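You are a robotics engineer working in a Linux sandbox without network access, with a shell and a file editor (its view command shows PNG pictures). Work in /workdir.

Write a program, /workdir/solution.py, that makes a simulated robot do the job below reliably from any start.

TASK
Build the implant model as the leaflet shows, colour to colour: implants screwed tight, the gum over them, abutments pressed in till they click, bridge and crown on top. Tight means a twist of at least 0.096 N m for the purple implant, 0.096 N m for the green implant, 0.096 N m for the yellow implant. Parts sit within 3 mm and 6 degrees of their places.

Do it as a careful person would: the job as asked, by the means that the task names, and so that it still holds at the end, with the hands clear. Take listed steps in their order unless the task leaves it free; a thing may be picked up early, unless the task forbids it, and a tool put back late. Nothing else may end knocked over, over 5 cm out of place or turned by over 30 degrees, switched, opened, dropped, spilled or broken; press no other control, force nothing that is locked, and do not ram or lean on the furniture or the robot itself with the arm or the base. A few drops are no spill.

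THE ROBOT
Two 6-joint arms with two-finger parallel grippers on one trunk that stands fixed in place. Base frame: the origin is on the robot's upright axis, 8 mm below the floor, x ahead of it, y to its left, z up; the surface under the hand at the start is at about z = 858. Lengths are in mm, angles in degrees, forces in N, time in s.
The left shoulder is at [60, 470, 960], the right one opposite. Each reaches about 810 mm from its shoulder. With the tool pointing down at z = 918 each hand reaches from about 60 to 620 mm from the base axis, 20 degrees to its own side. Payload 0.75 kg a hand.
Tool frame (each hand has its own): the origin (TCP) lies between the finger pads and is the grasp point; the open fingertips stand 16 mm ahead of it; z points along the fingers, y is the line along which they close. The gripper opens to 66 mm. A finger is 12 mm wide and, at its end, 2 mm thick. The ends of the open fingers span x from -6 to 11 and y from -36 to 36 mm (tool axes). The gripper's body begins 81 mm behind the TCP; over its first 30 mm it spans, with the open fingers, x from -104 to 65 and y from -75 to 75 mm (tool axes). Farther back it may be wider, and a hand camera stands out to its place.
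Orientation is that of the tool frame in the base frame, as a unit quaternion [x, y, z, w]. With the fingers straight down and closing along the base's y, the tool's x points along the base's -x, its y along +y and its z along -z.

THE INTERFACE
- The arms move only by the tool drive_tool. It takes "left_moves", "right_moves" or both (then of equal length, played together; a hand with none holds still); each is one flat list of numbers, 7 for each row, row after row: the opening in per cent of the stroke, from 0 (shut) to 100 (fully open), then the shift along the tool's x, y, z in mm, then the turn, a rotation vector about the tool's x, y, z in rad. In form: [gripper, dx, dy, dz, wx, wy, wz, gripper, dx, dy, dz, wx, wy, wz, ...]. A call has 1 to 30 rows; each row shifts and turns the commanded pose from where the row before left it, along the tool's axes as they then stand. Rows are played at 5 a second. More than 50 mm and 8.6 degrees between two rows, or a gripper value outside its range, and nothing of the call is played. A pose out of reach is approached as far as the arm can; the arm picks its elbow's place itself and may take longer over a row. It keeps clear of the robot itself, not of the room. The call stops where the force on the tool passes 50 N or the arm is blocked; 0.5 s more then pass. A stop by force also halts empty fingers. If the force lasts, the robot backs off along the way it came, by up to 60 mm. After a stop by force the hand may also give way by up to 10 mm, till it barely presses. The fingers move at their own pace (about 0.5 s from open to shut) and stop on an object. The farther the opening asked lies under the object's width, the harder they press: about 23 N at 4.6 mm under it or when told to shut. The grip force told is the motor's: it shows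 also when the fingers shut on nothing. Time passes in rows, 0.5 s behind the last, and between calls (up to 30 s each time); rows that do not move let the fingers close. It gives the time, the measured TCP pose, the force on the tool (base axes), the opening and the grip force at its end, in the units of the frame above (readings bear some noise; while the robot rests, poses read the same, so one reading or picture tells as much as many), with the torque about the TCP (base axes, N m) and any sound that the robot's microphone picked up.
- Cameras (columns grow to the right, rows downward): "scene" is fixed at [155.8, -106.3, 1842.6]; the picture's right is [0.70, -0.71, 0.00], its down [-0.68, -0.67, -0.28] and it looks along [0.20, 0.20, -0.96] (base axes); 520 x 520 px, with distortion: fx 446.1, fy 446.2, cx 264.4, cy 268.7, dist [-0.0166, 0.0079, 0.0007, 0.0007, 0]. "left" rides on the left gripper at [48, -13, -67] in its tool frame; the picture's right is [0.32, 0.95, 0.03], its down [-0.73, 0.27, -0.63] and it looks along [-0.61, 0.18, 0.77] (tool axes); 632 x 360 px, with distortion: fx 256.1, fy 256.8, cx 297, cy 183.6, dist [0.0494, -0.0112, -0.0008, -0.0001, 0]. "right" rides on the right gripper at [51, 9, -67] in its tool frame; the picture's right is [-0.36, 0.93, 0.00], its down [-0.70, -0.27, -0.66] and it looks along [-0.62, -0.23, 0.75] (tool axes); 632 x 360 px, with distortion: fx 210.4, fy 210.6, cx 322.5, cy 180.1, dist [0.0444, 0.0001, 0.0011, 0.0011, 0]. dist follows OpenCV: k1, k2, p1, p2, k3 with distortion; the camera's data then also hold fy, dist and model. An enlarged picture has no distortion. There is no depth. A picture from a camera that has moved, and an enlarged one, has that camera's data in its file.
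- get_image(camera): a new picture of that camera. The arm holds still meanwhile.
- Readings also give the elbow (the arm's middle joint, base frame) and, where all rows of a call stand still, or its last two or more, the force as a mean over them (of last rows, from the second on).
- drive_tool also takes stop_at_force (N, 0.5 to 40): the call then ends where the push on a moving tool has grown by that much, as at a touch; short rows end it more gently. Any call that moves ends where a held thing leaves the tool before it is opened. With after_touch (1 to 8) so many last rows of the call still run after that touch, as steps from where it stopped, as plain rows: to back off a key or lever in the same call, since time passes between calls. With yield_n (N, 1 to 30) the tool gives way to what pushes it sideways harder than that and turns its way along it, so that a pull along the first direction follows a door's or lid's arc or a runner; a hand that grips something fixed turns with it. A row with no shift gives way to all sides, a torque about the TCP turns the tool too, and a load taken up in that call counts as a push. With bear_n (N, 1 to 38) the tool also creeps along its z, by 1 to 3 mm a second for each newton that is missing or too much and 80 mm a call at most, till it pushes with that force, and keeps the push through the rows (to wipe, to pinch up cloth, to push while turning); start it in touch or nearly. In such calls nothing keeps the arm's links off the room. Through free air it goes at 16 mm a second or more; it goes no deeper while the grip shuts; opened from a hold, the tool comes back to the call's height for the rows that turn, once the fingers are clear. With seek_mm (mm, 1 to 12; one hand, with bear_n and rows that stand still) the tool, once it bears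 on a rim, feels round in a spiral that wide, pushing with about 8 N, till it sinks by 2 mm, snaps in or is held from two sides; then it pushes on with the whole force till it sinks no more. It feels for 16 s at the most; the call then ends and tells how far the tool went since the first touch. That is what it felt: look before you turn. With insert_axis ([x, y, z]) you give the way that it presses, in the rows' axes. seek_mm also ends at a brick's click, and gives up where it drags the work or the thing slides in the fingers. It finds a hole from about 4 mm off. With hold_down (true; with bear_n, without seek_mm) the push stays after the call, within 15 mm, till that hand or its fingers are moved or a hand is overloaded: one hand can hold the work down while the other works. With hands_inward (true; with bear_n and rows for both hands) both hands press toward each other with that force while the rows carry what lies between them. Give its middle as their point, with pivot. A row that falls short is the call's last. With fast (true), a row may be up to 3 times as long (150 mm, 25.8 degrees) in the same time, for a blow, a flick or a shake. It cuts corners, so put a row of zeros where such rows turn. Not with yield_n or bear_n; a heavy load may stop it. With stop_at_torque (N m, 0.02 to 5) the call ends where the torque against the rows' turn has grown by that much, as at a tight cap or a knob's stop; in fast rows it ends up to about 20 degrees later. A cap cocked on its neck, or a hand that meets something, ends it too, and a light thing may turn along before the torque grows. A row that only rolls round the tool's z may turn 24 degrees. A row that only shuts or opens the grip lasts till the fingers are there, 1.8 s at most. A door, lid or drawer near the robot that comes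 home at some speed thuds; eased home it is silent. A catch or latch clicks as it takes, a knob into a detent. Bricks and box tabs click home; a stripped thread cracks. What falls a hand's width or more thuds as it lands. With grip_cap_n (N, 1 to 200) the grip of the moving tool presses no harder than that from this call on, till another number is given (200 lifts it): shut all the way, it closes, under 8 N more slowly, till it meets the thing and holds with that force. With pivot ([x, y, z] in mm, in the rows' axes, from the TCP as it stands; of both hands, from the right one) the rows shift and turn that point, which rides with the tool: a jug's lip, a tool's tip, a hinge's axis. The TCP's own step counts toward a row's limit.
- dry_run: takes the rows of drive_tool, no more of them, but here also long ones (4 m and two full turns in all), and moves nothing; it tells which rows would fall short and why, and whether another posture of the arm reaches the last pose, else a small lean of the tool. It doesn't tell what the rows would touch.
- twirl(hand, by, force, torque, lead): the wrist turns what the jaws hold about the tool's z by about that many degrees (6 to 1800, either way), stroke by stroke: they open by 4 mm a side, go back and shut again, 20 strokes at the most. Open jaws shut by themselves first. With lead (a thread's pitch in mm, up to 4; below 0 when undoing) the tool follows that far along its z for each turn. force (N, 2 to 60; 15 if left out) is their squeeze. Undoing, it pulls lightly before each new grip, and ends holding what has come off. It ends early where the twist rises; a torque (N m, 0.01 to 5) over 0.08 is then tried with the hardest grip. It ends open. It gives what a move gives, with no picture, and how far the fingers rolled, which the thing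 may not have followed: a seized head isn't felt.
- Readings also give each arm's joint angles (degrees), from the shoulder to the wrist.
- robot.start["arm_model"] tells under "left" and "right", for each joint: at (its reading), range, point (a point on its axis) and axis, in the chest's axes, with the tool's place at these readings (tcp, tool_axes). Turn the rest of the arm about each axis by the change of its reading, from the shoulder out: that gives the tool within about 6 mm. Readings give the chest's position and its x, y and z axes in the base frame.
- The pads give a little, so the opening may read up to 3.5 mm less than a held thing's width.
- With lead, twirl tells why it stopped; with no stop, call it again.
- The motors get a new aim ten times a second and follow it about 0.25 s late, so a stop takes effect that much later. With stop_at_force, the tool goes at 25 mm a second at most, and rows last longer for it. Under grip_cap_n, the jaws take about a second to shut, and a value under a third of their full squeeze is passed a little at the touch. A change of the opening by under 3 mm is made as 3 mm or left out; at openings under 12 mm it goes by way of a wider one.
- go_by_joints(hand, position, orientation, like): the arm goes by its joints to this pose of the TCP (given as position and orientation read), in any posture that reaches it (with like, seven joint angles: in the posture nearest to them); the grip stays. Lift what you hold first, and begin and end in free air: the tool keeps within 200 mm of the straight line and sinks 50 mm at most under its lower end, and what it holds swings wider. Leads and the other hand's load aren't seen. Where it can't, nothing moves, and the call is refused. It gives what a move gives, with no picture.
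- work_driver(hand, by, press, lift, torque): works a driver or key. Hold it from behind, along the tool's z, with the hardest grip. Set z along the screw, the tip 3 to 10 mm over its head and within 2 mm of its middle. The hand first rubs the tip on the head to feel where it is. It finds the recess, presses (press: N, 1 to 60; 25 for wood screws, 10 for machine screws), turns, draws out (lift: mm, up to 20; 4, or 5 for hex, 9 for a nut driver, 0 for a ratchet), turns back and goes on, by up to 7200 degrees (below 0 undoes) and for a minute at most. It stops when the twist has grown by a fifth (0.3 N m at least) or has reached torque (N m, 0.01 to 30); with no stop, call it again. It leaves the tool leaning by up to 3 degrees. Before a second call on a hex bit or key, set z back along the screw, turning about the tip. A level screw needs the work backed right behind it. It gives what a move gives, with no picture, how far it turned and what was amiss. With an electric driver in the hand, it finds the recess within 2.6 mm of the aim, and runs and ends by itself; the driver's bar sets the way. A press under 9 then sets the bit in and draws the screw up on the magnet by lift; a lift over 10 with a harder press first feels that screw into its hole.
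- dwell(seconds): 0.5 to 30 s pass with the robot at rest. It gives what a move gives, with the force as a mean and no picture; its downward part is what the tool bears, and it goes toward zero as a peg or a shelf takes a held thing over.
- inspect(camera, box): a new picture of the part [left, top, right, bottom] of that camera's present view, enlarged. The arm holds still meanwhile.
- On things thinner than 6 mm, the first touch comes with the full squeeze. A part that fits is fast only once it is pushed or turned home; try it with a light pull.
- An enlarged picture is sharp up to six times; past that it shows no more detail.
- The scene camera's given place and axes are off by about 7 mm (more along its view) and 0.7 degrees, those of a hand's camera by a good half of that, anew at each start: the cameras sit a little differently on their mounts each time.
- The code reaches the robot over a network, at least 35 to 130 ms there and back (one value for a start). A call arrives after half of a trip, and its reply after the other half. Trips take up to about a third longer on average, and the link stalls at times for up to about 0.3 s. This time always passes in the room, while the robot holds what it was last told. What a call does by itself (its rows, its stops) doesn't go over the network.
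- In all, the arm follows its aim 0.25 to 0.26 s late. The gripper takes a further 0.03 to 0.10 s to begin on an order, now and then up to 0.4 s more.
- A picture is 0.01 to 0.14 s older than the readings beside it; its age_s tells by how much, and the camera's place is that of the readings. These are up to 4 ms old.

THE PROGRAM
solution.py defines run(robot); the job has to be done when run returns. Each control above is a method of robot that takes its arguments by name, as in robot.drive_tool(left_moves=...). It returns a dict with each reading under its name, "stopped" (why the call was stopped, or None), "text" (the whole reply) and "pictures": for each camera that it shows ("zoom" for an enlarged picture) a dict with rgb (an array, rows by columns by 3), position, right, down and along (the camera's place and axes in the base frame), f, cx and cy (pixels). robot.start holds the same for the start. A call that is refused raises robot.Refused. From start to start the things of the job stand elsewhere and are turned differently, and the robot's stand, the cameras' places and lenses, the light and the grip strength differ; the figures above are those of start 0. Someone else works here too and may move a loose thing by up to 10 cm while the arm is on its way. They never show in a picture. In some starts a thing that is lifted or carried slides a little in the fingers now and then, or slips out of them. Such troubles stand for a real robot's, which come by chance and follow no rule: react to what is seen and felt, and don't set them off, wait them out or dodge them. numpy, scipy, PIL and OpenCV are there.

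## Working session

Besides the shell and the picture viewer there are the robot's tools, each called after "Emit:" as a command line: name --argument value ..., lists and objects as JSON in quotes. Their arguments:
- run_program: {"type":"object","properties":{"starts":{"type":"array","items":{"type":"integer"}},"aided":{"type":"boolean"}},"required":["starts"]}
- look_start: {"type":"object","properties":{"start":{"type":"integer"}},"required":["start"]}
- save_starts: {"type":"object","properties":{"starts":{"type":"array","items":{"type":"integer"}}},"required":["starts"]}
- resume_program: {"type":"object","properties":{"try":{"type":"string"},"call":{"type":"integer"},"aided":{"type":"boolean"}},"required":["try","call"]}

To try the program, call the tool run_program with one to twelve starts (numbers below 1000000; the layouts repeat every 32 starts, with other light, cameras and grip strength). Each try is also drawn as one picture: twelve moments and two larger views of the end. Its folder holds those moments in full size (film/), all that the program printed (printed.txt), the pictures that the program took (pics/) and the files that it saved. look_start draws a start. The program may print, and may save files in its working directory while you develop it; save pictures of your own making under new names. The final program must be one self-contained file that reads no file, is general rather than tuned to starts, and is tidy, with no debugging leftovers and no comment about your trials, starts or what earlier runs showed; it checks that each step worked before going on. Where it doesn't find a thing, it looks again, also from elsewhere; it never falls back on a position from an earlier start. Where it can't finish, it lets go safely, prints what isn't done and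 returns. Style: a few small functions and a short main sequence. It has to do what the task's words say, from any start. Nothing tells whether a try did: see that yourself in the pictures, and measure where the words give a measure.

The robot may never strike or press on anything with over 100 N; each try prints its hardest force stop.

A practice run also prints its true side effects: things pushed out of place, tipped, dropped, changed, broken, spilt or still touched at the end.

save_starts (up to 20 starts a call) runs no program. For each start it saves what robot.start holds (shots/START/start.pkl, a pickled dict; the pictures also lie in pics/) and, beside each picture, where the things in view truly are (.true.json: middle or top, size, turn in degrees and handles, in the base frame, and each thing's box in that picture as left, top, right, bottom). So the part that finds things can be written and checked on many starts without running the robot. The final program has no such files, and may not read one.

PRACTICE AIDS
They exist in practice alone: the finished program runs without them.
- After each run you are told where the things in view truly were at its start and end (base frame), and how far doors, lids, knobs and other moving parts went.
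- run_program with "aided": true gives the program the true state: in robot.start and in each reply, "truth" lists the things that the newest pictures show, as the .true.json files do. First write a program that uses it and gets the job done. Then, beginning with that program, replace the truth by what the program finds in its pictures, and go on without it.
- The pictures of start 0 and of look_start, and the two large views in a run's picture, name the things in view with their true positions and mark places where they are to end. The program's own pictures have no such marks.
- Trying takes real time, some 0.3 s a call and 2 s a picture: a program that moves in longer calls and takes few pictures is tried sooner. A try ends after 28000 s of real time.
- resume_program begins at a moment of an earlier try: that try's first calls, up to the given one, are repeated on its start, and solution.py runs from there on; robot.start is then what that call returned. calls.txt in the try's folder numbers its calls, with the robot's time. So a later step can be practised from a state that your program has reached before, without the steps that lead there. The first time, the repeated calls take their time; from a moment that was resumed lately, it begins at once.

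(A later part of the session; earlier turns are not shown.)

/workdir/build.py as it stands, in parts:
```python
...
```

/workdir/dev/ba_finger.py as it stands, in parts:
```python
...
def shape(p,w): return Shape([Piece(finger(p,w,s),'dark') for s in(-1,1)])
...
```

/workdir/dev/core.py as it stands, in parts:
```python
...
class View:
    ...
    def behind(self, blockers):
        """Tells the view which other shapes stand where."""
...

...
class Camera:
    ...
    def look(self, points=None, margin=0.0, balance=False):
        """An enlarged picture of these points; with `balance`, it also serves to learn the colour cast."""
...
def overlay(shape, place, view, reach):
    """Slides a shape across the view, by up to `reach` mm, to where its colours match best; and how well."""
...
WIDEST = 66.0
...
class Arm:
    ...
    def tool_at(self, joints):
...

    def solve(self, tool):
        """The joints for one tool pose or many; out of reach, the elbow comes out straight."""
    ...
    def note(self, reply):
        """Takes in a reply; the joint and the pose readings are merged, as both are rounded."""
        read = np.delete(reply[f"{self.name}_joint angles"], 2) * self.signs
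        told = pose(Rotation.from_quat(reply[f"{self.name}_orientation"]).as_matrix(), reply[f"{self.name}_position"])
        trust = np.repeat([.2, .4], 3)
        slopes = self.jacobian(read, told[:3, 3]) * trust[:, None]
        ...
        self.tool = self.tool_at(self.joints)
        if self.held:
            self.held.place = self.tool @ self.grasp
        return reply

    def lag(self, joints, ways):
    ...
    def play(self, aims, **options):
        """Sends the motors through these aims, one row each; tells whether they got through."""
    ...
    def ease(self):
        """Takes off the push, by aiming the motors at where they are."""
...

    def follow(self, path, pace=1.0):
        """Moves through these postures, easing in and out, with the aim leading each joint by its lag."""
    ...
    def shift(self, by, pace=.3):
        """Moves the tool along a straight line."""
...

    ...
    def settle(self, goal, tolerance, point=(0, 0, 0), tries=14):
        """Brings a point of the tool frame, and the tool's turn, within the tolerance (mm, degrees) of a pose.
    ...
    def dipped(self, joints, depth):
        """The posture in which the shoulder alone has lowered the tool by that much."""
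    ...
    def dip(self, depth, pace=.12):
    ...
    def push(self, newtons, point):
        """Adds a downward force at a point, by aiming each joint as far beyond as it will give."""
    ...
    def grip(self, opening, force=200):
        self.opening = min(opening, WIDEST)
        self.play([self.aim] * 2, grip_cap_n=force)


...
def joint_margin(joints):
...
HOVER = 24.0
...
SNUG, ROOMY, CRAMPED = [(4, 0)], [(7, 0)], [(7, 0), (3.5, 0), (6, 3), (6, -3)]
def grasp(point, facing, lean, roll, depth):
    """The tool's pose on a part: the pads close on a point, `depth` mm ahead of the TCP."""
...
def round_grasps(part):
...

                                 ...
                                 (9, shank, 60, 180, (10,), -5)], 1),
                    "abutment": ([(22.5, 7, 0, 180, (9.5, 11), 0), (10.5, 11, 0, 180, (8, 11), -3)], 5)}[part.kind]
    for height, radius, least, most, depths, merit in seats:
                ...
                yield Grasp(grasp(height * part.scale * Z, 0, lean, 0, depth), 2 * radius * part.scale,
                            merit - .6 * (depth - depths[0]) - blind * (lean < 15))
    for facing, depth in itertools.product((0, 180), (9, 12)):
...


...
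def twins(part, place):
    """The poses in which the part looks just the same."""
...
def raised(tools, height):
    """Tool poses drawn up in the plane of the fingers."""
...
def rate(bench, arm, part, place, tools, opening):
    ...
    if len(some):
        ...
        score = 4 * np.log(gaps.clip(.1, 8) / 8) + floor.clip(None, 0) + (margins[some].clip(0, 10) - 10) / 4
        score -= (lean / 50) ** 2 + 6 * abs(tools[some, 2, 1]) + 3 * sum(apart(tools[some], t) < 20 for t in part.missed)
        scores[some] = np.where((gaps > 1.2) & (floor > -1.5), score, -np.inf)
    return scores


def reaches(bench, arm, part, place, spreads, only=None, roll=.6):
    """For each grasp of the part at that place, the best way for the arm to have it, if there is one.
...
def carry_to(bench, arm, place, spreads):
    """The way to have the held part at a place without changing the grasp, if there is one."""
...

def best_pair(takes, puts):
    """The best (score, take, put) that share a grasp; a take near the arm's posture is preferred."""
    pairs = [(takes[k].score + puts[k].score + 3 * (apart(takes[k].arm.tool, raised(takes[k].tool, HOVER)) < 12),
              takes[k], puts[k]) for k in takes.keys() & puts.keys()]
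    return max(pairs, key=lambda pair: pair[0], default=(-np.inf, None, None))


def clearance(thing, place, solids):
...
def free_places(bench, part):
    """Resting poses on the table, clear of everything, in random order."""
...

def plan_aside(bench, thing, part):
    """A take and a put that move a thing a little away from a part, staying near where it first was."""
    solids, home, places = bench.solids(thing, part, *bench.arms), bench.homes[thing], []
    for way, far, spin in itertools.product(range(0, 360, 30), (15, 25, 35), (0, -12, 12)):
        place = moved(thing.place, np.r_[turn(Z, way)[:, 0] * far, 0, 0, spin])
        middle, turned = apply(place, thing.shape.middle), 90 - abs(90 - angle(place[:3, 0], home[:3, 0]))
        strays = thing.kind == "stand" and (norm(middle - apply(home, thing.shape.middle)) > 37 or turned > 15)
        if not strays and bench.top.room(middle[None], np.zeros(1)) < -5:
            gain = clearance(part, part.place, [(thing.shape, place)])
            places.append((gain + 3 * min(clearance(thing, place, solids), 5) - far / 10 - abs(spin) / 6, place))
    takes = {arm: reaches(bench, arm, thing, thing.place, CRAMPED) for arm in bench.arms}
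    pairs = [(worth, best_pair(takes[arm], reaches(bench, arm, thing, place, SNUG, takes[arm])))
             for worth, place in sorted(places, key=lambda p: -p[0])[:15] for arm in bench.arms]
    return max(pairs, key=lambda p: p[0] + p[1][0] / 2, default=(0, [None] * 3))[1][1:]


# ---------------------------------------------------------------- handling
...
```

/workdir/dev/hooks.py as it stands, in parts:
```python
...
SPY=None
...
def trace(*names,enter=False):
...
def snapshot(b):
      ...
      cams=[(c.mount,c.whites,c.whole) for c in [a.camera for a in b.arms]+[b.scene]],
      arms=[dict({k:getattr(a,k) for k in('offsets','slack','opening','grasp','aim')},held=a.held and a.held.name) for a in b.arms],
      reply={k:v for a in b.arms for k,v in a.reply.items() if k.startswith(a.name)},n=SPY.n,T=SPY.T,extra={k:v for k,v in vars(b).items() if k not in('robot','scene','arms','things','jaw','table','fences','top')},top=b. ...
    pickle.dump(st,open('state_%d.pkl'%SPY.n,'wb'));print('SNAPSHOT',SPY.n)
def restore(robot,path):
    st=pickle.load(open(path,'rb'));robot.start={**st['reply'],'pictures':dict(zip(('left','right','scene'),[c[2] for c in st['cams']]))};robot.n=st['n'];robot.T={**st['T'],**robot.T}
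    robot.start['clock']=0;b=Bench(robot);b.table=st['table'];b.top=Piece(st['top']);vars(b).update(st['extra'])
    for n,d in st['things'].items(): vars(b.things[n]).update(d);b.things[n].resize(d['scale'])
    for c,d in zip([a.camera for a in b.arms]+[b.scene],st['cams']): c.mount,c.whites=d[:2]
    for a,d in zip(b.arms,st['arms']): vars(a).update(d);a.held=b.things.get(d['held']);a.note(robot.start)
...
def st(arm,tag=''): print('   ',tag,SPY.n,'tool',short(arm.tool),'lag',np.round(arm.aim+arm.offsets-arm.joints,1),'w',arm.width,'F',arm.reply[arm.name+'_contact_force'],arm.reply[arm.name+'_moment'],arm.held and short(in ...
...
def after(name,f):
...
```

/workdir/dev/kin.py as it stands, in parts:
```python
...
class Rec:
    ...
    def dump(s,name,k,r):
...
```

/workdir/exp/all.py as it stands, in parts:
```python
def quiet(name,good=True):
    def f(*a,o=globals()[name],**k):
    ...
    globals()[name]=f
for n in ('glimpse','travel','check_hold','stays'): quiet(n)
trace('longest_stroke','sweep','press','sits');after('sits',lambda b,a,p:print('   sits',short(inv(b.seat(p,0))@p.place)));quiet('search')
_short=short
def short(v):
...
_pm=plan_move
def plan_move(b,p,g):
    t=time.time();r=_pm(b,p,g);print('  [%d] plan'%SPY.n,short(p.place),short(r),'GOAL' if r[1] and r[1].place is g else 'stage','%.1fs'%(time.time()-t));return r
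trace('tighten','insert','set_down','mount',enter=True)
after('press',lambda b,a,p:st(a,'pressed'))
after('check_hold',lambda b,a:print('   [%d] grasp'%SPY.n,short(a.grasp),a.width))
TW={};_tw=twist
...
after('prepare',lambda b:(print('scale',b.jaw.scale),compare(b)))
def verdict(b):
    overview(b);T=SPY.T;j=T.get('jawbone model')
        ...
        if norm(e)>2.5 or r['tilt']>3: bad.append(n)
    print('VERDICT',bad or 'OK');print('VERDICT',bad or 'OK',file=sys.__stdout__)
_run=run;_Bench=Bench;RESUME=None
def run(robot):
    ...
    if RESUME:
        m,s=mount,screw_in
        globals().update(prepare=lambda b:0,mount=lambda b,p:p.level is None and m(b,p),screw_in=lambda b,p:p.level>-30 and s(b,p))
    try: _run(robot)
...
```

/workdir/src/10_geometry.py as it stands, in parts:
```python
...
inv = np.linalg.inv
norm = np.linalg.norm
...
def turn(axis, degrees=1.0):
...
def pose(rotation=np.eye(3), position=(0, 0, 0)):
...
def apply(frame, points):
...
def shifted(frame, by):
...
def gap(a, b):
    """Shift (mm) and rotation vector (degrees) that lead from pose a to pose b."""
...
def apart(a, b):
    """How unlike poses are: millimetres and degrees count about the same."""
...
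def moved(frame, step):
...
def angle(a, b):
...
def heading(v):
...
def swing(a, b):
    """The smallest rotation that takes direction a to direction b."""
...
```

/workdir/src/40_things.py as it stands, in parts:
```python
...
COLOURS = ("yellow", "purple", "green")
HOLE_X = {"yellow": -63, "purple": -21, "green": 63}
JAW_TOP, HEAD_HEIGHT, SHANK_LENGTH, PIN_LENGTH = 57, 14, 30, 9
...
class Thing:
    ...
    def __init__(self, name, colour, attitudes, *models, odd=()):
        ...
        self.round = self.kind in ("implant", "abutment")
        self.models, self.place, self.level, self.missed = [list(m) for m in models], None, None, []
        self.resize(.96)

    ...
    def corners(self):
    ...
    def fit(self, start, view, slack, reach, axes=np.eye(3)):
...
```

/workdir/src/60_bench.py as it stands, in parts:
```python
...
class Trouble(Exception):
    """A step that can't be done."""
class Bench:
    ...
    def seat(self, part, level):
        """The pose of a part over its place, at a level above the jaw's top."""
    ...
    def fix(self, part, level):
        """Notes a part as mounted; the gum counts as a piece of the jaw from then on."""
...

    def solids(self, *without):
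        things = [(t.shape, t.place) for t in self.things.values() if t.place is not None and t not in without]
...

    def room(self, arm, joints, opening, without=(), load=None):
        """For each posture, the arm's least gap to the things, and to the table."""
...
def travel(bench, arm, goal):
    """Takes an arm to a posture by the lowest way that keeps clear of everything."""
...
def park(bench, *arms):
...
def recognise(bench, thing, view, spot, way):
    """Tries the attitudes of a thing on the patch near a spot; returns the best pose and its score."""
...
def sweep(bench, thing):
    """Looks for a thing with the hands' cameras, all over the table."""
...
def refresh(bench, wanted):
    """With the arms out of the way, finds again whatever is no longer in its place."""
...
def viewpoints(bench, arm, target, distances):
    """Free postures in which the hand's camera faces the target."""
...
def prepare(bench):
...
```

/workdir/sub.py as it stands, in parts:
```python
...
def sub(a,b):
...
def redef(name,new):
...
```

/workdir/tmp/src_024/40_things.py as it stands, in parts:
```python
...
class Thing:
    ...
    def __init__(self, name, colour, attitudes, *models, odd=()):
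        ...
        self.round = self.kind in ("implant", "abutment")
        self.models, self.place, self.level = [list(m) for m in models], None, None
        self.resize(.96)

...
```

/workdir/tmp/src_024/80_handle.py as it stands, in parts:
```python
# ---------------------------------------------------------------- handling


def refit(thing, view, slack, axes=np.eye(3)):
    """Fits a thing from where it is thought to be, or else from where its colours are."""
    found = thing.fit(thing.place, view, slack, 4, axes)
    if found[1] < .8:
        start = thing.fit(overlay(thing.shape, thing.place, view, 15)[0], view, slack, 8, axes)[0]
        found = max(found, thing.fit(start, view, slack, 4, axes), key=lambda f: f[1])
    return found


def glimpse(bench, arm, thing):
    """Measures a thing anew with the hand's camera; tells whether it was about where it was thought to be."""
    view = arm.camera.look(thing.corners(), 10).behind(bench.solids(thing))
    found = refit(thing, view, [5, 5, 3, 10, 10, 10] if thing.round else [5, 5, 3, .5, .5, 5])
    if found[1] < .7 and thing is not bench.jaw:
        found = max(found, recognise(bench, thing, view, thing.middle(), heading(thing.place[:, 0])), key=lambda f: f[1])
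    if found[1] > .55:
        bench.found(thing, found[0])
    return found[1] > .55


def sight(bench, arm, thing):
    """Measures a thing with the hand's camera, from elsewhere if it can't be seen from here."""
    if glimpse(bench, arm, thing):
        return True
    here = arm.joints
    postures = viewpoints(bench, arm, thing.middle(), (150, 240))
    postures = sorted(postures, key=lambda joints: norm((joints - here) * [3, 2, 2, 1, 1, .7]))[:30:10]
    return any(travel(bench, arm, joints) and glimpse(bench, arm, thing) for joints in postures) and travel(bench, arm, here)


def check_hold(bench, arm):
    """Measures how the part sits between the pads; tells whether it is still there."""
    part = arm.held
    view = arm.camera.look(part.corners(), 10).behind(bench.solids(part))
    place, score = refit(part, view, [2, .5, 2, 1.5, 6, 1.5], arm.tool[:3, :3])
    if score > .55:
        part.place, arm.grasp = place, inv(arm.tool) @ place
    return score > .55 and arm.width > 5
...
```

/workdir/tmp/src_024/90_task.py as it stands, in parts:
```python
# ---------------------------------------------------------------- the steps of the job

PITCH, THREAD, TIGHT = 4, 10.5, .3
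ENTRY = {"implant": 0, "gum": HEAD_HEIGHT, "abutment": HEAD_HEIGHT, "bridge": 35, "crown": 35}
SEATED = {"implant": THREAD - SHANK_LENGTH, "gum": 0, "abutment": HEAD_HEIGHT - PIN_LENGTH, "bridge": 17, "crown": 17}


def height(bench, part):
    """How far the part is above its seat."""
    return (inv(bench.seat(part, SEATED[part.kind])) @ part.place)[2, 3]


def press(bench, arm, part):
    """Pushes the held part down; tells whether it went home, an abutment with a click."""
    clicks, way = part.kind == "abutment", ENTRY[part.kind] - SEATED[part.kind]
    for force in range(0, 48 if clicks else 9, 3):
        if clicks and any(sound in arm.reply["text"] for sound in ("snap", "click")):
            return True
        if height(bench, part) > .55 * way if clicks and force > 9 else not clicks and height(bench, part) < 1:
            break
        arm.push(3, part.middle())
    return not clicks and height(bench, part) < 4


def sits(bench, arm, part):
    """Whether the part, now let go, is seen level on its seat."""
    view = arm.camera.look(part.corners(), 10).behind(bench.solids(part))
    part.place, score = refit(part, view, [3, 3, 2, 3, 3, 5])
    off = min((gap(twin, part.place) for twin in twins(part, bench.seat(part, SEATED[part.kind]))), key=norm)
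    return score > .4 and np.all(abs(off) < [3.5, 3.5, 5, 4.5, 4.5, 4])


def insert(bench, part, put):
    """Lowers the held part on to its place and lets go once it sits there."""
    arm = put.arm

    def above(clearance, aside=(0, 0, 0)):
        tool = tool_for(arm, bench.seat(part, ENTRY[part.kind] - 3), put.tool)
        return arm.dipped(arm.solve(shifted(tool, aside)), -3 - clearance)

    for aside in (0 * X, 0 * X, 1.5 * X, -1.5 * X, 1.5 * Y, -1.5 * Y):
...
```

```bash
cd /workdir && python - <<'EOF'
from sub import *
sub("(22.5, 7, 0, 180, (9.5, 11), 0)","(22.5, 7, 0, 90, (9.5, 11), 0)")
sub("blind * (lean < 15)","blind * (35 < lean < 95)")
sub("(10.5, 11, 0, 180, (8, 11), -3)], 5)","(10.5, 11, 0, 180, (8, 11), -3)], 3)")
redef('plan_aside','''def plan_aside(bench, thing, part):
    """A take and a put that move a thing a little away from a part; a stand stays near where it first was."""
    solids, home, places = bench.solids(thing, part, *bench.arms), bench.homes[thing], []
    now = clearance(part, part.place, [(thing.shape, thing.place)])
    for way, far, spin in itertools.product(range(0, 360, 30), (15, 25, 35), (0, -12, 12)):
        place = moved(thing.place, np.r_[turn(Z, way)[:, 0] * far, 0, 0, spin])
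        middle, turned = apply(place, thing.shape.middle), 90 - abs(90 - angle(place[:3, 0], home[:3, 0]))
        strays = thing.kind == "stand" and (norm(middle - apply(home, thing.shape.middle)) > 37 or turned > 15)
        gain = clearance(part, part.place, [(thing.shape, place)]) - now
        if gain > 7 and not strays and bench.top.room(middle[None], np.zeros(1)) < -5:
            places.append((gain + 3 * min(clearance(thing, place, solids), 5) - far / 10 - abs(spin) / 6, place))
    takes = {arm: reaches(bench, arm, thing, thing.place, CRAMPED) for arm in bench.arms}
    pairs = [(worth, best_pair(takes[arm], reaches(bench, arm, thing, place, SNUG, takes[arm])))
             for worth, place in sorted(places, key=lambda p: -p[0])[:15] for arm in bench.arms]
    return max(pairs, key=lambda p: p[0] + p[1][0] / 2, default=(0, [None] * 3))[1][1:]
''')
open('src/80_handle.py','w').write('''# ---------------------------------------------------------------- handling


def refit(thing, view, slack, axes=np.eye(3)):
    """Fits a thing from where it is thought to be, or else from where its colours are."""
    found = thing.fit(thing.place, view, slack, 4, axes)
    if found[1] < .8:
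        start = thing.fit(overlay(thing.shape, thing.place, view, 15)[0], view, slack, 8, axes)[0]
        found = max(found, thing.fit(start, view, slack, 4, axes), key=lambda f: f[1])
    return found


def glimpse(bench, arm, thing):
    """Measures a thing anew with the hand's camera; tells whether it was about where it was thought to be."""
    view = arm.camera.look(thing.corners(), 10).behind(bench.solids(thing))
    found = refit(thing, view, [5, 5, 3, 10, 10, 10] if thing.round else [5, 5, 3, .5, .5, 5])
    if found[1] < .7 and thing.odd:
        anew = recognise(bench, thing, view, thing.middle(), heading(thing.place[:, 0]))
        found = max(found, anew, key=lambda f: f[1])
    if found[1] > .55:
        bench.found(thing, found[0])
    return found[1] > .55


def sight(bench, arm, thing):
    """Measures a thing with the hand's camera, from elsewhere if it can't be seen from here."""
    if glimpse(bench, arm, thing):
        return True
    postures = viewpoints(bench, arm, thing.middle(), (150, 240))
    postures = sorted(postures, key=lambda joints: norm((joints - arm.joints) * [3, 2, 2, 1, 1, .7]))[:30:10]
    return any(travel(bench, arm, joints) and glimpse(bench, arm, thing) for joints in postures)


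def check_hold(bench, arm):
    """Tells whether the part is still in the hand, and measures how it sits between the pads."""
    part = arm.held
    if part and part.kind != "stand":
        view = arm.camera.look(part.corners(), 10).behind(bench.solids(part))
        place, score = refit(part, view, [2, .5, 2, 1.5, 6, 1.5], arm.tool[:3, :3])
        if score > .45:
            part.place, arm.grasp = place, inv(arm.tool) @ place
    return part is not None


def descend(arm, tool, height, tolerance):
    """Lines the hand up over a pose, then sinks on to it; tells whether nothing was in the way."""
    above = raised(tool, height)
    if abs(tool[2, 1]) < .1:
        above = arm.tool_at(arm.dipped(arm.solve(tool), -height))
    arm.settle(above, [tolerance, tolerance, 4, 2, 2, 2])
    arm.follow([arm.joints + arm.solve(tool) - arm.solve(above)], .15)
    if arm.tool[2, 3] - tool[2, 3] < 10:
        arm.settle(tool, [1.5, 1.5, 1.2, 3, 3, 3], tries=5)
    return arm.tool[2, 3] - tool[2, 3] < 4


def take_up(bench, part, take):
    arm = take.arm
    if descend(arm, take.tool, HOVER, 1.0):
        arm.grip(0)
        if abs(arm.width - take.width + 1.5) < 4.5:
            arm.held, arm.grasp = part, inv(arm.tool) @ part.place
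            arm.grasp[1, 3] -= apply(arm.grasp, part.shape.middle)[1]
            arm.shift((10 if part.kind == "stand" else 40) * Z)
            return check_hold(bench, arm)
        arm.grip(arm.width + 6)
    part.missed.append(take.tool)
    arm.dip(-40, .3)
    return False


def let_go(arm, opening, height=40):
    arm.held = None
    arm.grip(opening)
    arm.dip(-height, .3)


def fetch(bench, part, plan):
    """Takes a part in hand, planning anew after each close look; returns where it is to be put."""
    take, put = plan()
    for _ in range(5):
        if take is None:
            break
        arm, arm.opening = take.arm, take.opening
        park(bench, bench.other(arm))
        if not travel(bench, arm, arm.solve(raised(take.tool, HOVER))):
            part.missed.append(take.tool)
        elif not sight(bench, arm, part) and not sweep(bench, part):
            break
        take, put = plan()
        if take and apart(take.arm.tool, raised(take.tool, HOVER)) < 16:
            take.arm.opening = take.opening
            return put if take_up(bench, part, take) else None
    return None


def tool_for(arm, place, like):
    """The tool pose, nearest to a given one, that brings the held part to a place."""
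    held = like @ arm.grasp
    if arm.held.round:
        return pose(swing(held[:3, 2], place[:3, 2]) @ held[:3, :3], place[:3, 3]) @ inv(arm.grasp)
    return min(twins(arm.held, place), key=lambda twin: apart(twin, held)) @ inv(arm.grasp)


def set_down(bench, put):
    """Lowers the held part on to the table and lets go."""
    arm, part = put.arm, put.arm.held
    if travel(bench, arm, arm.dipped(arm.solve(tool_for(arm, put.place, put.tool)), -15)) and check_hold(bench, arm):
        arm.dip(part.corners()[:, 2].min() - bench.table + 3)
        let_go(arm, put.opening)


def put_away(bench):
    """Lays whatever is still in a hand on a free spot of the table."""
    for arm in bench.arms:
        for place in free_places(bench, arm.held) if arm.held else ():
            if put := carry_to(bench, arm, place, ROOMY):
                set_down(bench, put)
            if not arm.held:
                break


def shift_by_plan(bench, thing, plan):
    if put := fetch(bench, thing, plan):
        set_down(bench, put)
    return put is not None


def make_room(bench, part):
    """Moves the nearest thing that hems a part in a little away from it; tells whether there was one to move."""
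    gaps = {thing: clearance(part, part.place, [(thing.shape, thing.place)]) for thing in bench.loose(part)}
    return any(shift_by_plan(bench, thing, lambda: plan_aside(bench, thing, part))
               for thing in sorted(gaps, key=gaps.get) if gaps[thing] < 16)


''')
sub('''    def solids(self''','''    def loose(self, without):
        """The things, but one, that may be lifted."""
        return [t for t in self.things.values() if t.place is not None and t.level is None and t is not without
                and t.kind not in ("jaw", "leaflet", "lamp")]

    def solids(self''')
sub("""            self.held.place = self.tool @ self.grasp
        return reply""","""            self.held.place = self.tool @ self.grasp
            if self.width < 4 or "left the tool" in reply["text"]:
                self.held.place, self.held = None, None""")
open('src/90_task.py','w').write('''# ---------------------------------------------------------------- the steps of the job

PITCH, THREAD, TIGHT = 4, 10.5, .3
ENTRY = {"implant": 0, "gum": HEAD_HEIGHT, "abutment": HEAD_HEIGHT, "bridge": 35, "crown": 35}
SEATED = {"implant": THREAD - SHANK_LENGTH, "gum": 0, "abutment": HEAD_HEIGHT - PIN_LENGTH, "bridge": 17, "crown": 17}
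PRESS_AT = {"gum": (5, 0, 15), "abutment": (0, 0, 30), "bridge": (0, 0, 26), "crown": (0, 0, 26)}


def height(bench, part):
    """How far the part is above its seat."""
    return (inv(bench.seat(part, SEATED[part.kind])) @ part.place)[2, 3]


def entered(bench, part):
    return height(bench, part) < (4 if part.round else ENTRY[part.kind] - SEATED[part.kind] - 4)


def clicks(bench):
    """How many abutments were heard to click in and not to pop out again."""
    return sum(arm.clicks for arm in bench.arms)


def press(bench, arm, part):
    """Pushes the held part down, an abutment till it clicks; tells whether it has found its way in."""
    before = clicks(bench)
    for force in range(0, 45 if part.kind == "abutment" else 6, 3):
        home = clicks(bench) > before if part.kind == "abutment" else arm.held and height(bench, part) < 1
        if home or not arm.held or force > 6 and not entered(bench, part):
            break
        arm.push(3, part.middle())
    return clicks(bench) > before or arm.held and entered(bench, part)


def press_on(bench, part, spot, most):
    """Presses with shut fingertips on a spot of a mounted part, till a click or up to a force."""
    point, under = apply(bench.seat(part, SEATED[part.kind]), spot), [part, bench.jaw, *bench.arms]
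    for lean, arm, facing in itertools.product(range(0, 61, 10), bench.arms, (0, 90, -90, 45, -45)):
        tool = pose(turn(Z, heading(point - arm.shoulder)) @ turn(Y, 180 - lean) @ turn(Z, facing), point)
        joints = arm.solve(tool @ pose(position=(-4 - 3 * np.sign(-tool[2, 0].round(1)), 0, -16)))
        if joint_margin(joints) > 3 and bench.room(arm, arm.dipped(joints, -8)[None], 0, under)[0] > 4:
            break
    park(bench, bench.other(arm))
    arm.opening, before = 0, clicks(bench)
    if travel(bench, arm, arm.dipped(joints, -30)):
        arm.settle(arm.tool_at(arm.dipped(joints, -20)), [.7, .7, 3, 3, 3, 5], 16 * Z)
        arm.dip(20)
        for _ in range(0, most, 3):
            if clicks(bench) == before and apply(arm.tool, 16 * Z)[2] > point[2] - 6:
                arm.push(3, point)
        arm.ease()
        arm.dip(-30)


def sits(bench, arm, part):
    """Whether the part, now let go, is seen level on its seat."""
    view = arm.camera.look(part.corners(), 10).behind(bench.solids(part))
    place, score = refit(part, view, [1, 1, 2, 2, 2, 4])
    part.place = place if score > .4 else part.place
    off = min((gap(twin, part.place) for twin in twins(part, bench.seat(part, SEATED[part.kind]))), key=norm)
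    return np.all(abs(off) < [5, 5, 2.2, 4, 4, 4])


def insert(bench, part, put):
    """Lowers the held part on to its place and lets go once it is in; tells whether it is."""
    arm = put.arm

    def above(clearance, aside=(0, 0, 0)):
        tool = tool_for(arm, bench.seat(part, ENTRY[part.kind] - 3), put.tool)
        return arm.dipped(arm.solve(shifted(tool, aside)), -3 - clearance)

    for aside in (0 * X, 0 * X, *turn(Z, [0, 180, 90, 270, 45, 225, 135, 315]) @ (1.6 * X)):
        hover = max((above(32, side * part.round * put.tool[:3, 1]) for side in (-26, 26)), key=joint_margin)
        if not (travel(bench, arm, hover) and sight(bench, arm, bench.jaw) and arm.held
                and travel(bench, arm, above(26)) and check_hold(bench, arm) and arm.follow([above(5)], .3)):
            return False
        arm.settle(arm.tool_at(above(5, aside)), [.5, .5, 2, 1.2, 1.2, 4 if part.round else .5], arm.grasp[:3, 3])
        inside = arm.held and arm.dip(height(bench, part)) and press(bench, arm, part)
        arm.ease()
        if inside or not arm.held:
            let_go(arm, put.opening)
            return inside
        if not arm.follow([above(12)], .2):
            break
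    return False


def on_head(arm, part, lean, rolls):
    """Postures that hold an implant's head, the hand leaning and rolled round the implant by these angles."""
    facings = pose(turn(Z, heading(part.middle() - arm.shoulder) - np.asarray(rolls)), part.place[:3, 3])
    return arm.solve(facings @ grasp(40 * part.scale * Z, 0, -lean, 0, 10.5))


def longest_stroke(bench, part):
    """The arm, its lean and the first and last angle of the longest free stroke round an implant."""
    found, rolls = [], np.arange(-160, 161, 4)
    for arm, lean in itertools.product(bench.arms, range(0, 46, 5)):
        postures = on_head(arm, part, lean, rolls)
        barred = rolls[(joint_margin(postures) < 0) | (bench.room(arm, postures, 34, [part, *bench.arms])[0] < 1)]
        first, last = max(barred[barred <= 0], default=-164) + 4, min(barred[barred >= 0], default=164) - 4
        if last - first > 30:
            found.append((last - first - 2 * lean, arm, lean, first, last))
    if not found:
        raise Trouble(f"the {part.name} is out of reach for turning")
    return max(found, key=lambda stroke: stroke[0])[1:]


def twist(arm):
    return -np.dot(arm.reply[f"{arm.name}_moment"], arm.tool[:3, 2])


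def stroke(bench, arm, part, lean, roll, last):
    """Turns the gripped implant on, in ever smaller steps as it comes home; tells whether it is tight."""
    firm, felt = False, 0
    while roll < last:
        near = part.level < 2.5 - SHANK_LENGTH
        step = min(48 if not near else 8 if not firm else 1.5 if felt < TIGHT else .7, last - roll)
        bench.fix(part, max(part.level - PITCH * step / 360, -SHANK_LENGTH))
        if not arm.follow(on_head(arm, part, lean, np.linspace(roll, roll + step, 7)[1:]), .8) or arm.width < 15:
            break
        if firm and (min(felt, twist(arm)) > TIGHT or twist(arm) > 1.3 * TIGHT):
            return True
        roll, felt = roll + step, twist(arm)
        if near and felt > .6 * TIGHT and not firm:
            firm = arm.grip(0)
        elif firm and felt < .25 * TIGHT:
            firm = not arm.grip(0, 12)
    return False


def tighten(bench, part):
    """Screws an implant in, stroke by stroke, until the wrist feels it tight."""
    arm, lean, first, last = longest_stroke(bench, part)
    park(bench, bench.other(arm))
    arm.opening = 34

    def hover():
        return travel(bench, arm, arm.dipped(on_head(arm, part, lean, first), -HOVER))

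    for _ in range(1500 // (last - first) + 1):
        if not (hover() and (glimpse(bench, arm, bench.jaw) or sight(bench, arm, bench.jaw) and hover())):
            break
        descend(arm, arm.tool_at(on_head(arm, part, lean, first)), HOVER, 1.5)
        gripped = arm.grip(0, 12) and abs(arm.width - 24 * part.scale + .7) < 2
        tight = gripped and stroke(bench, arm, part, lean, first, last)
        let_go(arm, 34, HOVER)
        if tight or not gripped:
            return tight
    return False


def screw_in(bench, part):
    for _ in range(4):
        if tighten(bench, part):
            return bench.fix(part, -SHANK_LENGTH)
        refresh(bench, bench.jaw)
    raise Trouble(f"the {part.name} did not get tight")


def goal_of(bench, part):
    return bench.seat(part, max(SEATED[part.kind], -14))


def clear_way(bench, part, eager):
    """Takes away what lies on the part, or stands too near for a good grasp; tells whether something was moved."""
    for other in bench.loose(part):
        if other.round and not part.round and np.all(abs(apply(inv(part.place), other.middle()) - part.shape.middle)[:2] < part.shape.half[:2]):
            if shift_by_plan(bench, other, lambda: plan_move(bench, other, goal_of(bench, other), direct=False)):
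                return True
    take = plan_move(bench, part, goal_of(bench, part))[0]
    return (eager or take is None or take.score < -7.5) and make_room(bench, part)


def mount(bench, part):
    """Gets a part on to its place from wherever it lies, by way of the table if it needs another grasp."""
    for attempt in range(16):
        refresh(bench, part)
        goal = goal_of(bench, part)
        put = not clear_way(bench, part, attempt > 5) and fetch(bench, part, lambda: plan_move(bench, part, goal))
        if put and put.place is not goal:
            set_down(bench, put)
        elif put and insert(bench, part, put) and make_sure(bench, put.arm, part):
            return bench.fix(part, SEATED[part.kind])
        put_away(bench)
    raise Trouble(f"the {part.name} would not go on its place")


def make_sure(bench, arm, part):
    """Checks that a flat part sits right down, and presses it home if it doesn't."""
    if part.round or sits(bench, arm, part):
        return True
    viewpoint = arm.joints
    press_on(bench, part, PRESS_AT[part.kind], 15)
    part.place = shifted(part.place, -height(bench, part) * Z)
    park(bench, bench.other(arm))
    arm.opening = WIDEST
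    return travel(bench, arm, viewpoint) and sits(bench, arm, part)


def click_in(bench):
    """Presses on the abutments, or on the teeth over them, till each one has clicked."""
    mounted = [c for c in COLOURS if bench.things[f"{c} abutment"].level is not None]
    for colour in 3 * mounted[::-1]:
        if clicks(bench) < len(mounted):
            top = bench.things["crown" if colour == "yellow" else "bridge"]
            top = bench.things[f"{colour} abutment"] if top.level is None else top
            spot = np.add(PRESS_AT[top.kind], (top.kind == "bridge") * (HOLE_X[colour] - 21) * X)
            press_on(bench, top, spot, 45)
    if clicks(bench) < len(mounted):
        raise Trouble("an abutment did not click in")


def run(robot):
    bench = Bench(robot)
    steps = [f"{c} implant" for c in COLOURS] + ["gum"] + [f"{c} abutment" for c in COLOURS] + ["bridge", "crown"]
    try:
        prepare(bench)
        while steps:
            part = bench.things[steps[0]]
            mount(bench, part)
            if part.kind == "implant":
                screw_in(bench, part)
            click_in(bench)
            steps.pop(0)
    except (Trouble, robot.Refused) as trouble:
        print(f"Stopped: {trouble}. Not done: {', '.join(steps)}.")
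    with contextlib.suppress(Trouble, robot.Refused):
        put_away(bench)
        park(bench)
''')
sub("apply(bench.seat(part, SEATED[part.kind]), spot), [part","apply(goal_of(bench, part), np.multiply(spot, part.scale)), [part")
sub("        self.play([self.aim] * 2, grip_cap_n=force)","        return self.play([self.aim] * 2, grip_cap_n=force)")
# hooks
sub("extra={k:v for k,v in vars(b).items() if k not in('robot','scene','arms','things','jaw','table','fences','top')}","extra={},homes={t.name:p for t,p in b.homes.items()}")
sub("vars(b).update(st['extra'])","b.homes={b.things[n]:p for n,p in st.get('homes',{}).items()}")
sub("('offsets','slack','opening','grasp','aim')","('offsets','slack','opening','grasp','aim','clicks')")
sub("""    for c,d in zip([a.camera""","""    if b.things['gum'].level is not None: b.fix(b.things['gum'],0)
    for c,d in zip([a.camera""")
s=open('exp/all.py').read()
s=s.replace("""def plan_move(b,p,g):
    t=time.time();r=_pm(b,p,g);""","""def plan_move(b,p,g,**k):
    t=time.time();r=_pm(b,p,g,**k)
    if sys._getframe(1).f_code.co_name=='clear_way' and r[0] and r[0].score>-7.5: return r
    """)
s=s.replace("for n in ('glimpse','travel','check_hold','stays'): quiet(n)","for n in ('glimpse','travel','check_hold','descend','take_up','sight'): quiet(n)")
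s=s.replace("trace('longest_stroke','sweep','press','sits')","trace('longest_stroke','sweep','press','sits','plan_aside','press_on')")
s=s.replace("def verdict(b):","""_refit=refit
def refit(t,v,slack,axes=np.eye(3)):
    start=t.place;r=_refit(t,v,slack,axes);who=sys._getframe(1).f_code.co_name
    if who!='glimpse' and r[1]<.7: print('   [%d] low score'%SPY.n,who,round(r[1],2))
    if t.colour=='ivory' or r[1]<.8:
        pickle.dump(dict(name=t.name,scale=t.scale,who=who,rgb=np.float16(v.rgb),camera=v.camera,f=v.f,centre=v.centre,start=start,slack=slack,axes=axes,result=r,
          blockers=[([(p.corners,p.colour,p.sign) for p in s.pieces],pl) for s,pl in v.blockers]),open('fits/%04d_%s.pkl'%(SPY.n,t.kind),'wb'))
    return r
def verdict(b):""")
s=s.replace("print('VERDICT',bad or 'OK');print('VERDICT',bad or 'OK',file=sys.__stdout__)","print('VERDICT',bad or 'OK',clicks(b));print('VERDICT',len(bad) or 'OK',clicks(b),file=sys.__stdout__)")
open('exp/all.py','w').write(s)
EOF
python build.py all
```

```text
(no output)
```

```bash
cd /workdir && python - <<'EOF'
from sub import *
redef('fetch','''def fetch(bench, part, plan):
    """Takes a part in hand, planning anew after each close look; returns where it is to be put."""
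    take, put = plan()
    for looks in range(4):
        if take is None:
            break
        arm, arm.opening, part.favourite = take.arm, take.opening, take.tool
        park(bench, bench.other(arm))
        if not travel(bench, arm, arm.solve(raised(take.tool, HOVER + 14))):
            part.missed.append(take.tool)
        if not sight(bench, arm, part) and not sweep(bench, part):
            break
        take, put = plan()
        if take and take.arm is arm and apart(take.tool, part.favourite) < 16 + 8 * looks:
            return put if take_up(bench, part, take) else None
    return None
''')
sub("""    arm = take.arm
    if descend(arm, take.tool, HOVER, 1.0):""","""    arm, arm.opening = take.arm, take.opening
    park(bench, bench.other(arm))
    if travel(bench, arm, arm.solve(raised(take.tool, HOVER))) and descend(arm, take.tool, HOVER, 1.0):""")
redef('best_pair','''def best_pair(takes, puts):
    """The best (score, take, put) that share a grasp."""
    pairs = [(takes[k].score + puts[k].score, takes[k], puts[k]) for k in takes.keys() & puts.keys()]
    return max(pairs, key=lambda pair: pair[0], default=(-np.inf, None, None))
''')
sub("""        score -= (lean / 50) ** 2 + 6 * abs(tools[some, 2, 1]) + 3 * sum(apart(tools[some], t) < 20 for t in part.missed)
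""","""        score -= (lean / 50) ** 2 + 6 * abs(tools[some, 2, 1])
        score += 2 * (apart(tools[some], part.favourite) < 14) - 4 * sum(apart(tools[some], t) < 20 for t in part.missed)
""")
sub("self.models, self.place, self.level, self.missed = [list(m) for m in models], None, None, []","self.models, self.place, self.level = [list(m) for m in models], None, None\n        self.favourite, self.missed = np.eye(4), []")
sub('''def check_hold''','''def hover(bench, arm, posture):
    """Takes the arm to a posture that depends on the jaw's place, and measures that place anew."""
    return travel(bench, arm, posture()) and (
        glimpse(bench, arm, bench.jaw) or sight(bench, arm, bench.jaw) and travel(bench, arm, posture()))


def check_hold''')
redef('entered','')
sub('PRESS_AT =','INSIDE = {"implant": 8, "gum": 10, "abutment": 4.5, "bridge": 14, "crown": 14}\nPRESS_AT =')
redef('clicks','''def unclicked(bench):
    """How many of the mounted abutments were not heard to click in, or were heard to pop out again."""
    mounted = sum(part.kind == "abutment" and part.level is not None for part in bench.things.values())
    return mounted - sum(arm.clicks for arm in bench.arms)
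''')
redef('press','''def press(bench, arm, part):
    """Pushes the held part down, an abutment till it clicks; tells whether it has found its way in."""
    clicks, snaps = arm.clicks, part.kind == "abutment"
    for force in range(0, 45 if snaps else 6, 3):
        if not arm.held or arm.clicks > clicks or not snaps and height(bench, part) < 1:
            break
        if force > 6 and height(bench, part) > INSIDE[part.kind]:
            break
        arm.push(3, part.middle())
    return arm.held and (arm.clicks > clicks or height(bench, part) < INSIDE[part.kind])
''')
redef('press_on','''def fingertip_posture(bench, part, point):
    """The arm and its most upright posture that set the shut fingertips on a point of a part."""
    for lean, arm, facing in itertools.product(range(0, 61, 10), bench.arms, (0, 90, -90, 45, -45)):
        tool = pose(turn(Z, heading(point - arm.shoulder)) @ turn(Y, 180 - lean) @ turn(Z, facing), point)
        joints = arm.solve(tool @ pose(position=(3 * np.sign(tool[2, 0].round(1)) - 4, 0, -16)))
        if joint_margin(joints) > 3 and bench.room(arm, joints[None], 0, [part, bench.jaw, *bench.arms])[0] > 4:
            return arm, joints
    raise Trouble(f"the {part.name} is out of reach for pressing")


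def press_on(bench, part, most, along=0):
    """Presses on a part in its place with the shut fingertips, till a click or up to a force."""
    point = apply(goal_of(bench, part), (PRESS_AT[part.kind] + along * X) * part.scale)
    arm, joints = fingertip_posture(bench, part, point)
    park(bench, bench.other(arm))
    arm.opening, clicks = 0, arm.clicks
    if travel(bench, arm, arm.dipped(joints, -30)):
        arm.settle(arm.tool_at(arm.dipped(joints, -20)), [.7, .7, 3, 3, 3, 5], 16 * Z)
        arm.dip(20)
        for _ in range(0, most, 3):
            if arm.clicks == clicks and apply(arm.tool, 16 * Z)[2] > point[2] - 6:
                arm.push(3, point)
        arm.ease()
        arm.dip(-30)
''')
redef('insert','''def insert(bench, part, put):
    """Lowers the held part on to its place and lets go once it is in; tells whether it is."""
    arm = put.arm

    def above(clearance, aside=(0, 0, 0)):
        tool = tool_for(part, arm.grasp, bench.seat(part, ENTRY[part.kind] - 3), put.tool)
        return arm.dipped(arm.solve(shifted(tool, aside)), -3 - clearance)

    def beside():
        return max((above(32, side * part.round * put.tool[:3, 1]) for side in (-26, 26)), key=joint_margin)

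    for aside in (0 * X, 0 * X, *turn(Z, [0, 180, 90, 270, 45, 225, 135, 315]) @ (1.6 * X)):
        if not (hover(bench, arm, beside) and check_hold(bench, arm) and arm.follow([above(28), above(5)], .3)):
            break
        arm.settle(arm.tool_at(above(5, aside)), [.5, .5, 2, 1.2, 1.2, 4 if part.round else .5], arm.grasp[:3, 3])
        inside = arm.held and arm.dip(height(bench, part)) and press(bench, arm, part)
        arm.ease()
        if inside:
            let_go(arm, put.opening)
            return True
        arm.follow([above(12)], .2)
    return False
''')
redef('tool_for','''def tool_for(part, grasp, place, like):
    """The tool pose, nearest to a given one, that brings a part in that grasp to a place."""
    held = like @ grasp
    if part.round:
        return pose(swing(held[:3, 2], place[:3, 2]) @ held[:3, :3], place[:3, 3]) @ inv(grasp)
    return min(twins(part, place), key=lambda twin: apart(twin, held)) @ inv(grasp)
''')
redef('set_down','''def set_down(bench, put):
    """Lowers the held part on to the table and lets go."""
    arm, part = put.arm, put.arm.held
    tool = tool_for(part, arm.grasp, put.place, put.tool)
    if travel(bench, arm, arm.dipped(arm.solve(tool), -15)) and check_hold(bench, arm):
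        arm.dip(part.corners()[:, 2].min() - bench.table + 3)
        let_go(arm, put.opening)
''')
for n in ('screw_in','goal_of','clear_way','mount','make_sure','click_in'): redef(n,'')
sub('def height(','''def goal_of(bench, part):
    return bench.seat(part, max(SEATED[part.kind], -14))


def height(''')
sub("""    arm.opening = 34

    def hover():
        return travel(bench, arm, arm.dipped(on_head(arm, part, lean, first), -HOVER))

""","    arm.opening = 34\n")
sub("if not (hover() and (glimpse(bench, arm, bench.jaw) or sight(bench, arm, bench.jaw) and hover())):","if not hover(bench, arm, lambda: arm.dipped(on_head(arm, part, lean, first), -HOVER)):")
sub('def run(robot):','''def screw_in(bench, part):
    """Tells whether the implant got tight, or else that it isn't in its hole after all."""
    for attempt in range(4):
        if tighten(bench, part):
            return True
        if attempt and part.level == SEATED[part.kind]:
            return False
        refresh(bench, bench.jaw)
    raise Trouble(f"the {part.name} did not get tight")


def secure(bench, arm, part):
    """Finishes a part that has been put in its place; tells whether it is tight, clicked in or right down."""
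    if part.round:
        bench.fix(part, SEATED[part.kind])
        if unclicked(bench) > 0:
            press_on(bench, part, 48)
        done = screw_in(bench, part) if part.kind == "implant" else unclicked(bench) <= 0
        part.level = None
        return done
    if sits(bench, arm, part):
        return True
    viewpoint = arm.joints
    press_on(bench, part, 15)
    part.place, arm.opening = shifted(part.place, -height(bench, part) * Z), WIDEST
    park(bench, bench.other(arm))
    return travel(bench, arm, viewpoint) and sits(bench, arm, part)


def clear_way(bench, part, eager):
    """Takes away what lies on the part, or stands too near for a good grasp; tells whether something was moved."""
    for other in bench.loose(part):
        outside = abs(apply(inv(part.place), other.middle()))[:2] > part.shape.half[:2]
        if part.kind == "gum" and other.round and not outside.any():
            if shift_by_plan(bench, other, lambda: plan_move(bench, other, goal_of(bench, other), direct=False)):
                return True
    take = plan_move(bench, part, goal_of(bench, part))[0]
    return (eager or take is None or take.score < -7.5) and make_room(bench, part)


def mount(bench, part):
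    """Gets a part on to its place from wherever it lies, by way of the table if it needs another grasp."""
    for attempt in range(16):
        refresh(bench, part)
        goal = goal_of(bench, part)
        put = not clear_way(bench, part, attempt > 5) and fetch(bench, part, lambda: plan_move(bench, part, goal))
        if put and put.place is not goal:
            set_down(bench, put)
        elif put and insert(bench, part, put) and secure(bench, put.arm, part):
            return bench.fix(part, -SHANK_LENGTH if part.kind == "implant" else SEATED[part.kind])
        put_away(bench)
    raise Trouble(f"the {part.name} would not go on its place")


def click_again(bench, teeth):
    """Presses on the teeth, over their abutments, if one of these has popped out meanwhile."""
    for along in (-42, 42, -42, 42) if teeth.kind == "bridge" else (0, 0):
        if unclicked(bench) > 0:
            press_on(bench, teeth, 48, along)
    if unclicked(bench) > 0:
        print(f"An abutment under the {teeth.name} has not clicked in again.")


def run(robot):''')
sub("""            if part.kind == "implant":
                screw_in(bench, part)
            click_in(bench)
""","""            if part.colour == "ivory":
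                click_again(bench, part)
""")
s=open('exp/all.py').read()
s=s.replace("clicks(b)","unclicked(b)").replace("m,s=mount,screw_in","m=mount").replace(",screw_in=lambda b,p:p.level>-30 and s(b,p)","")
s=s.replace("after('check_hold',lambda b,a:print('   [%d] grasp'%SPY.n,short(a.grasp),a.width))","after('check_hold',lambda b,a:print('   [%d] grasp'%SPY.n,short(a.grasp),a.width))")
open('exp/all.py','w').write(s)
EOF
python build.py all
```

```text
(no output)
```

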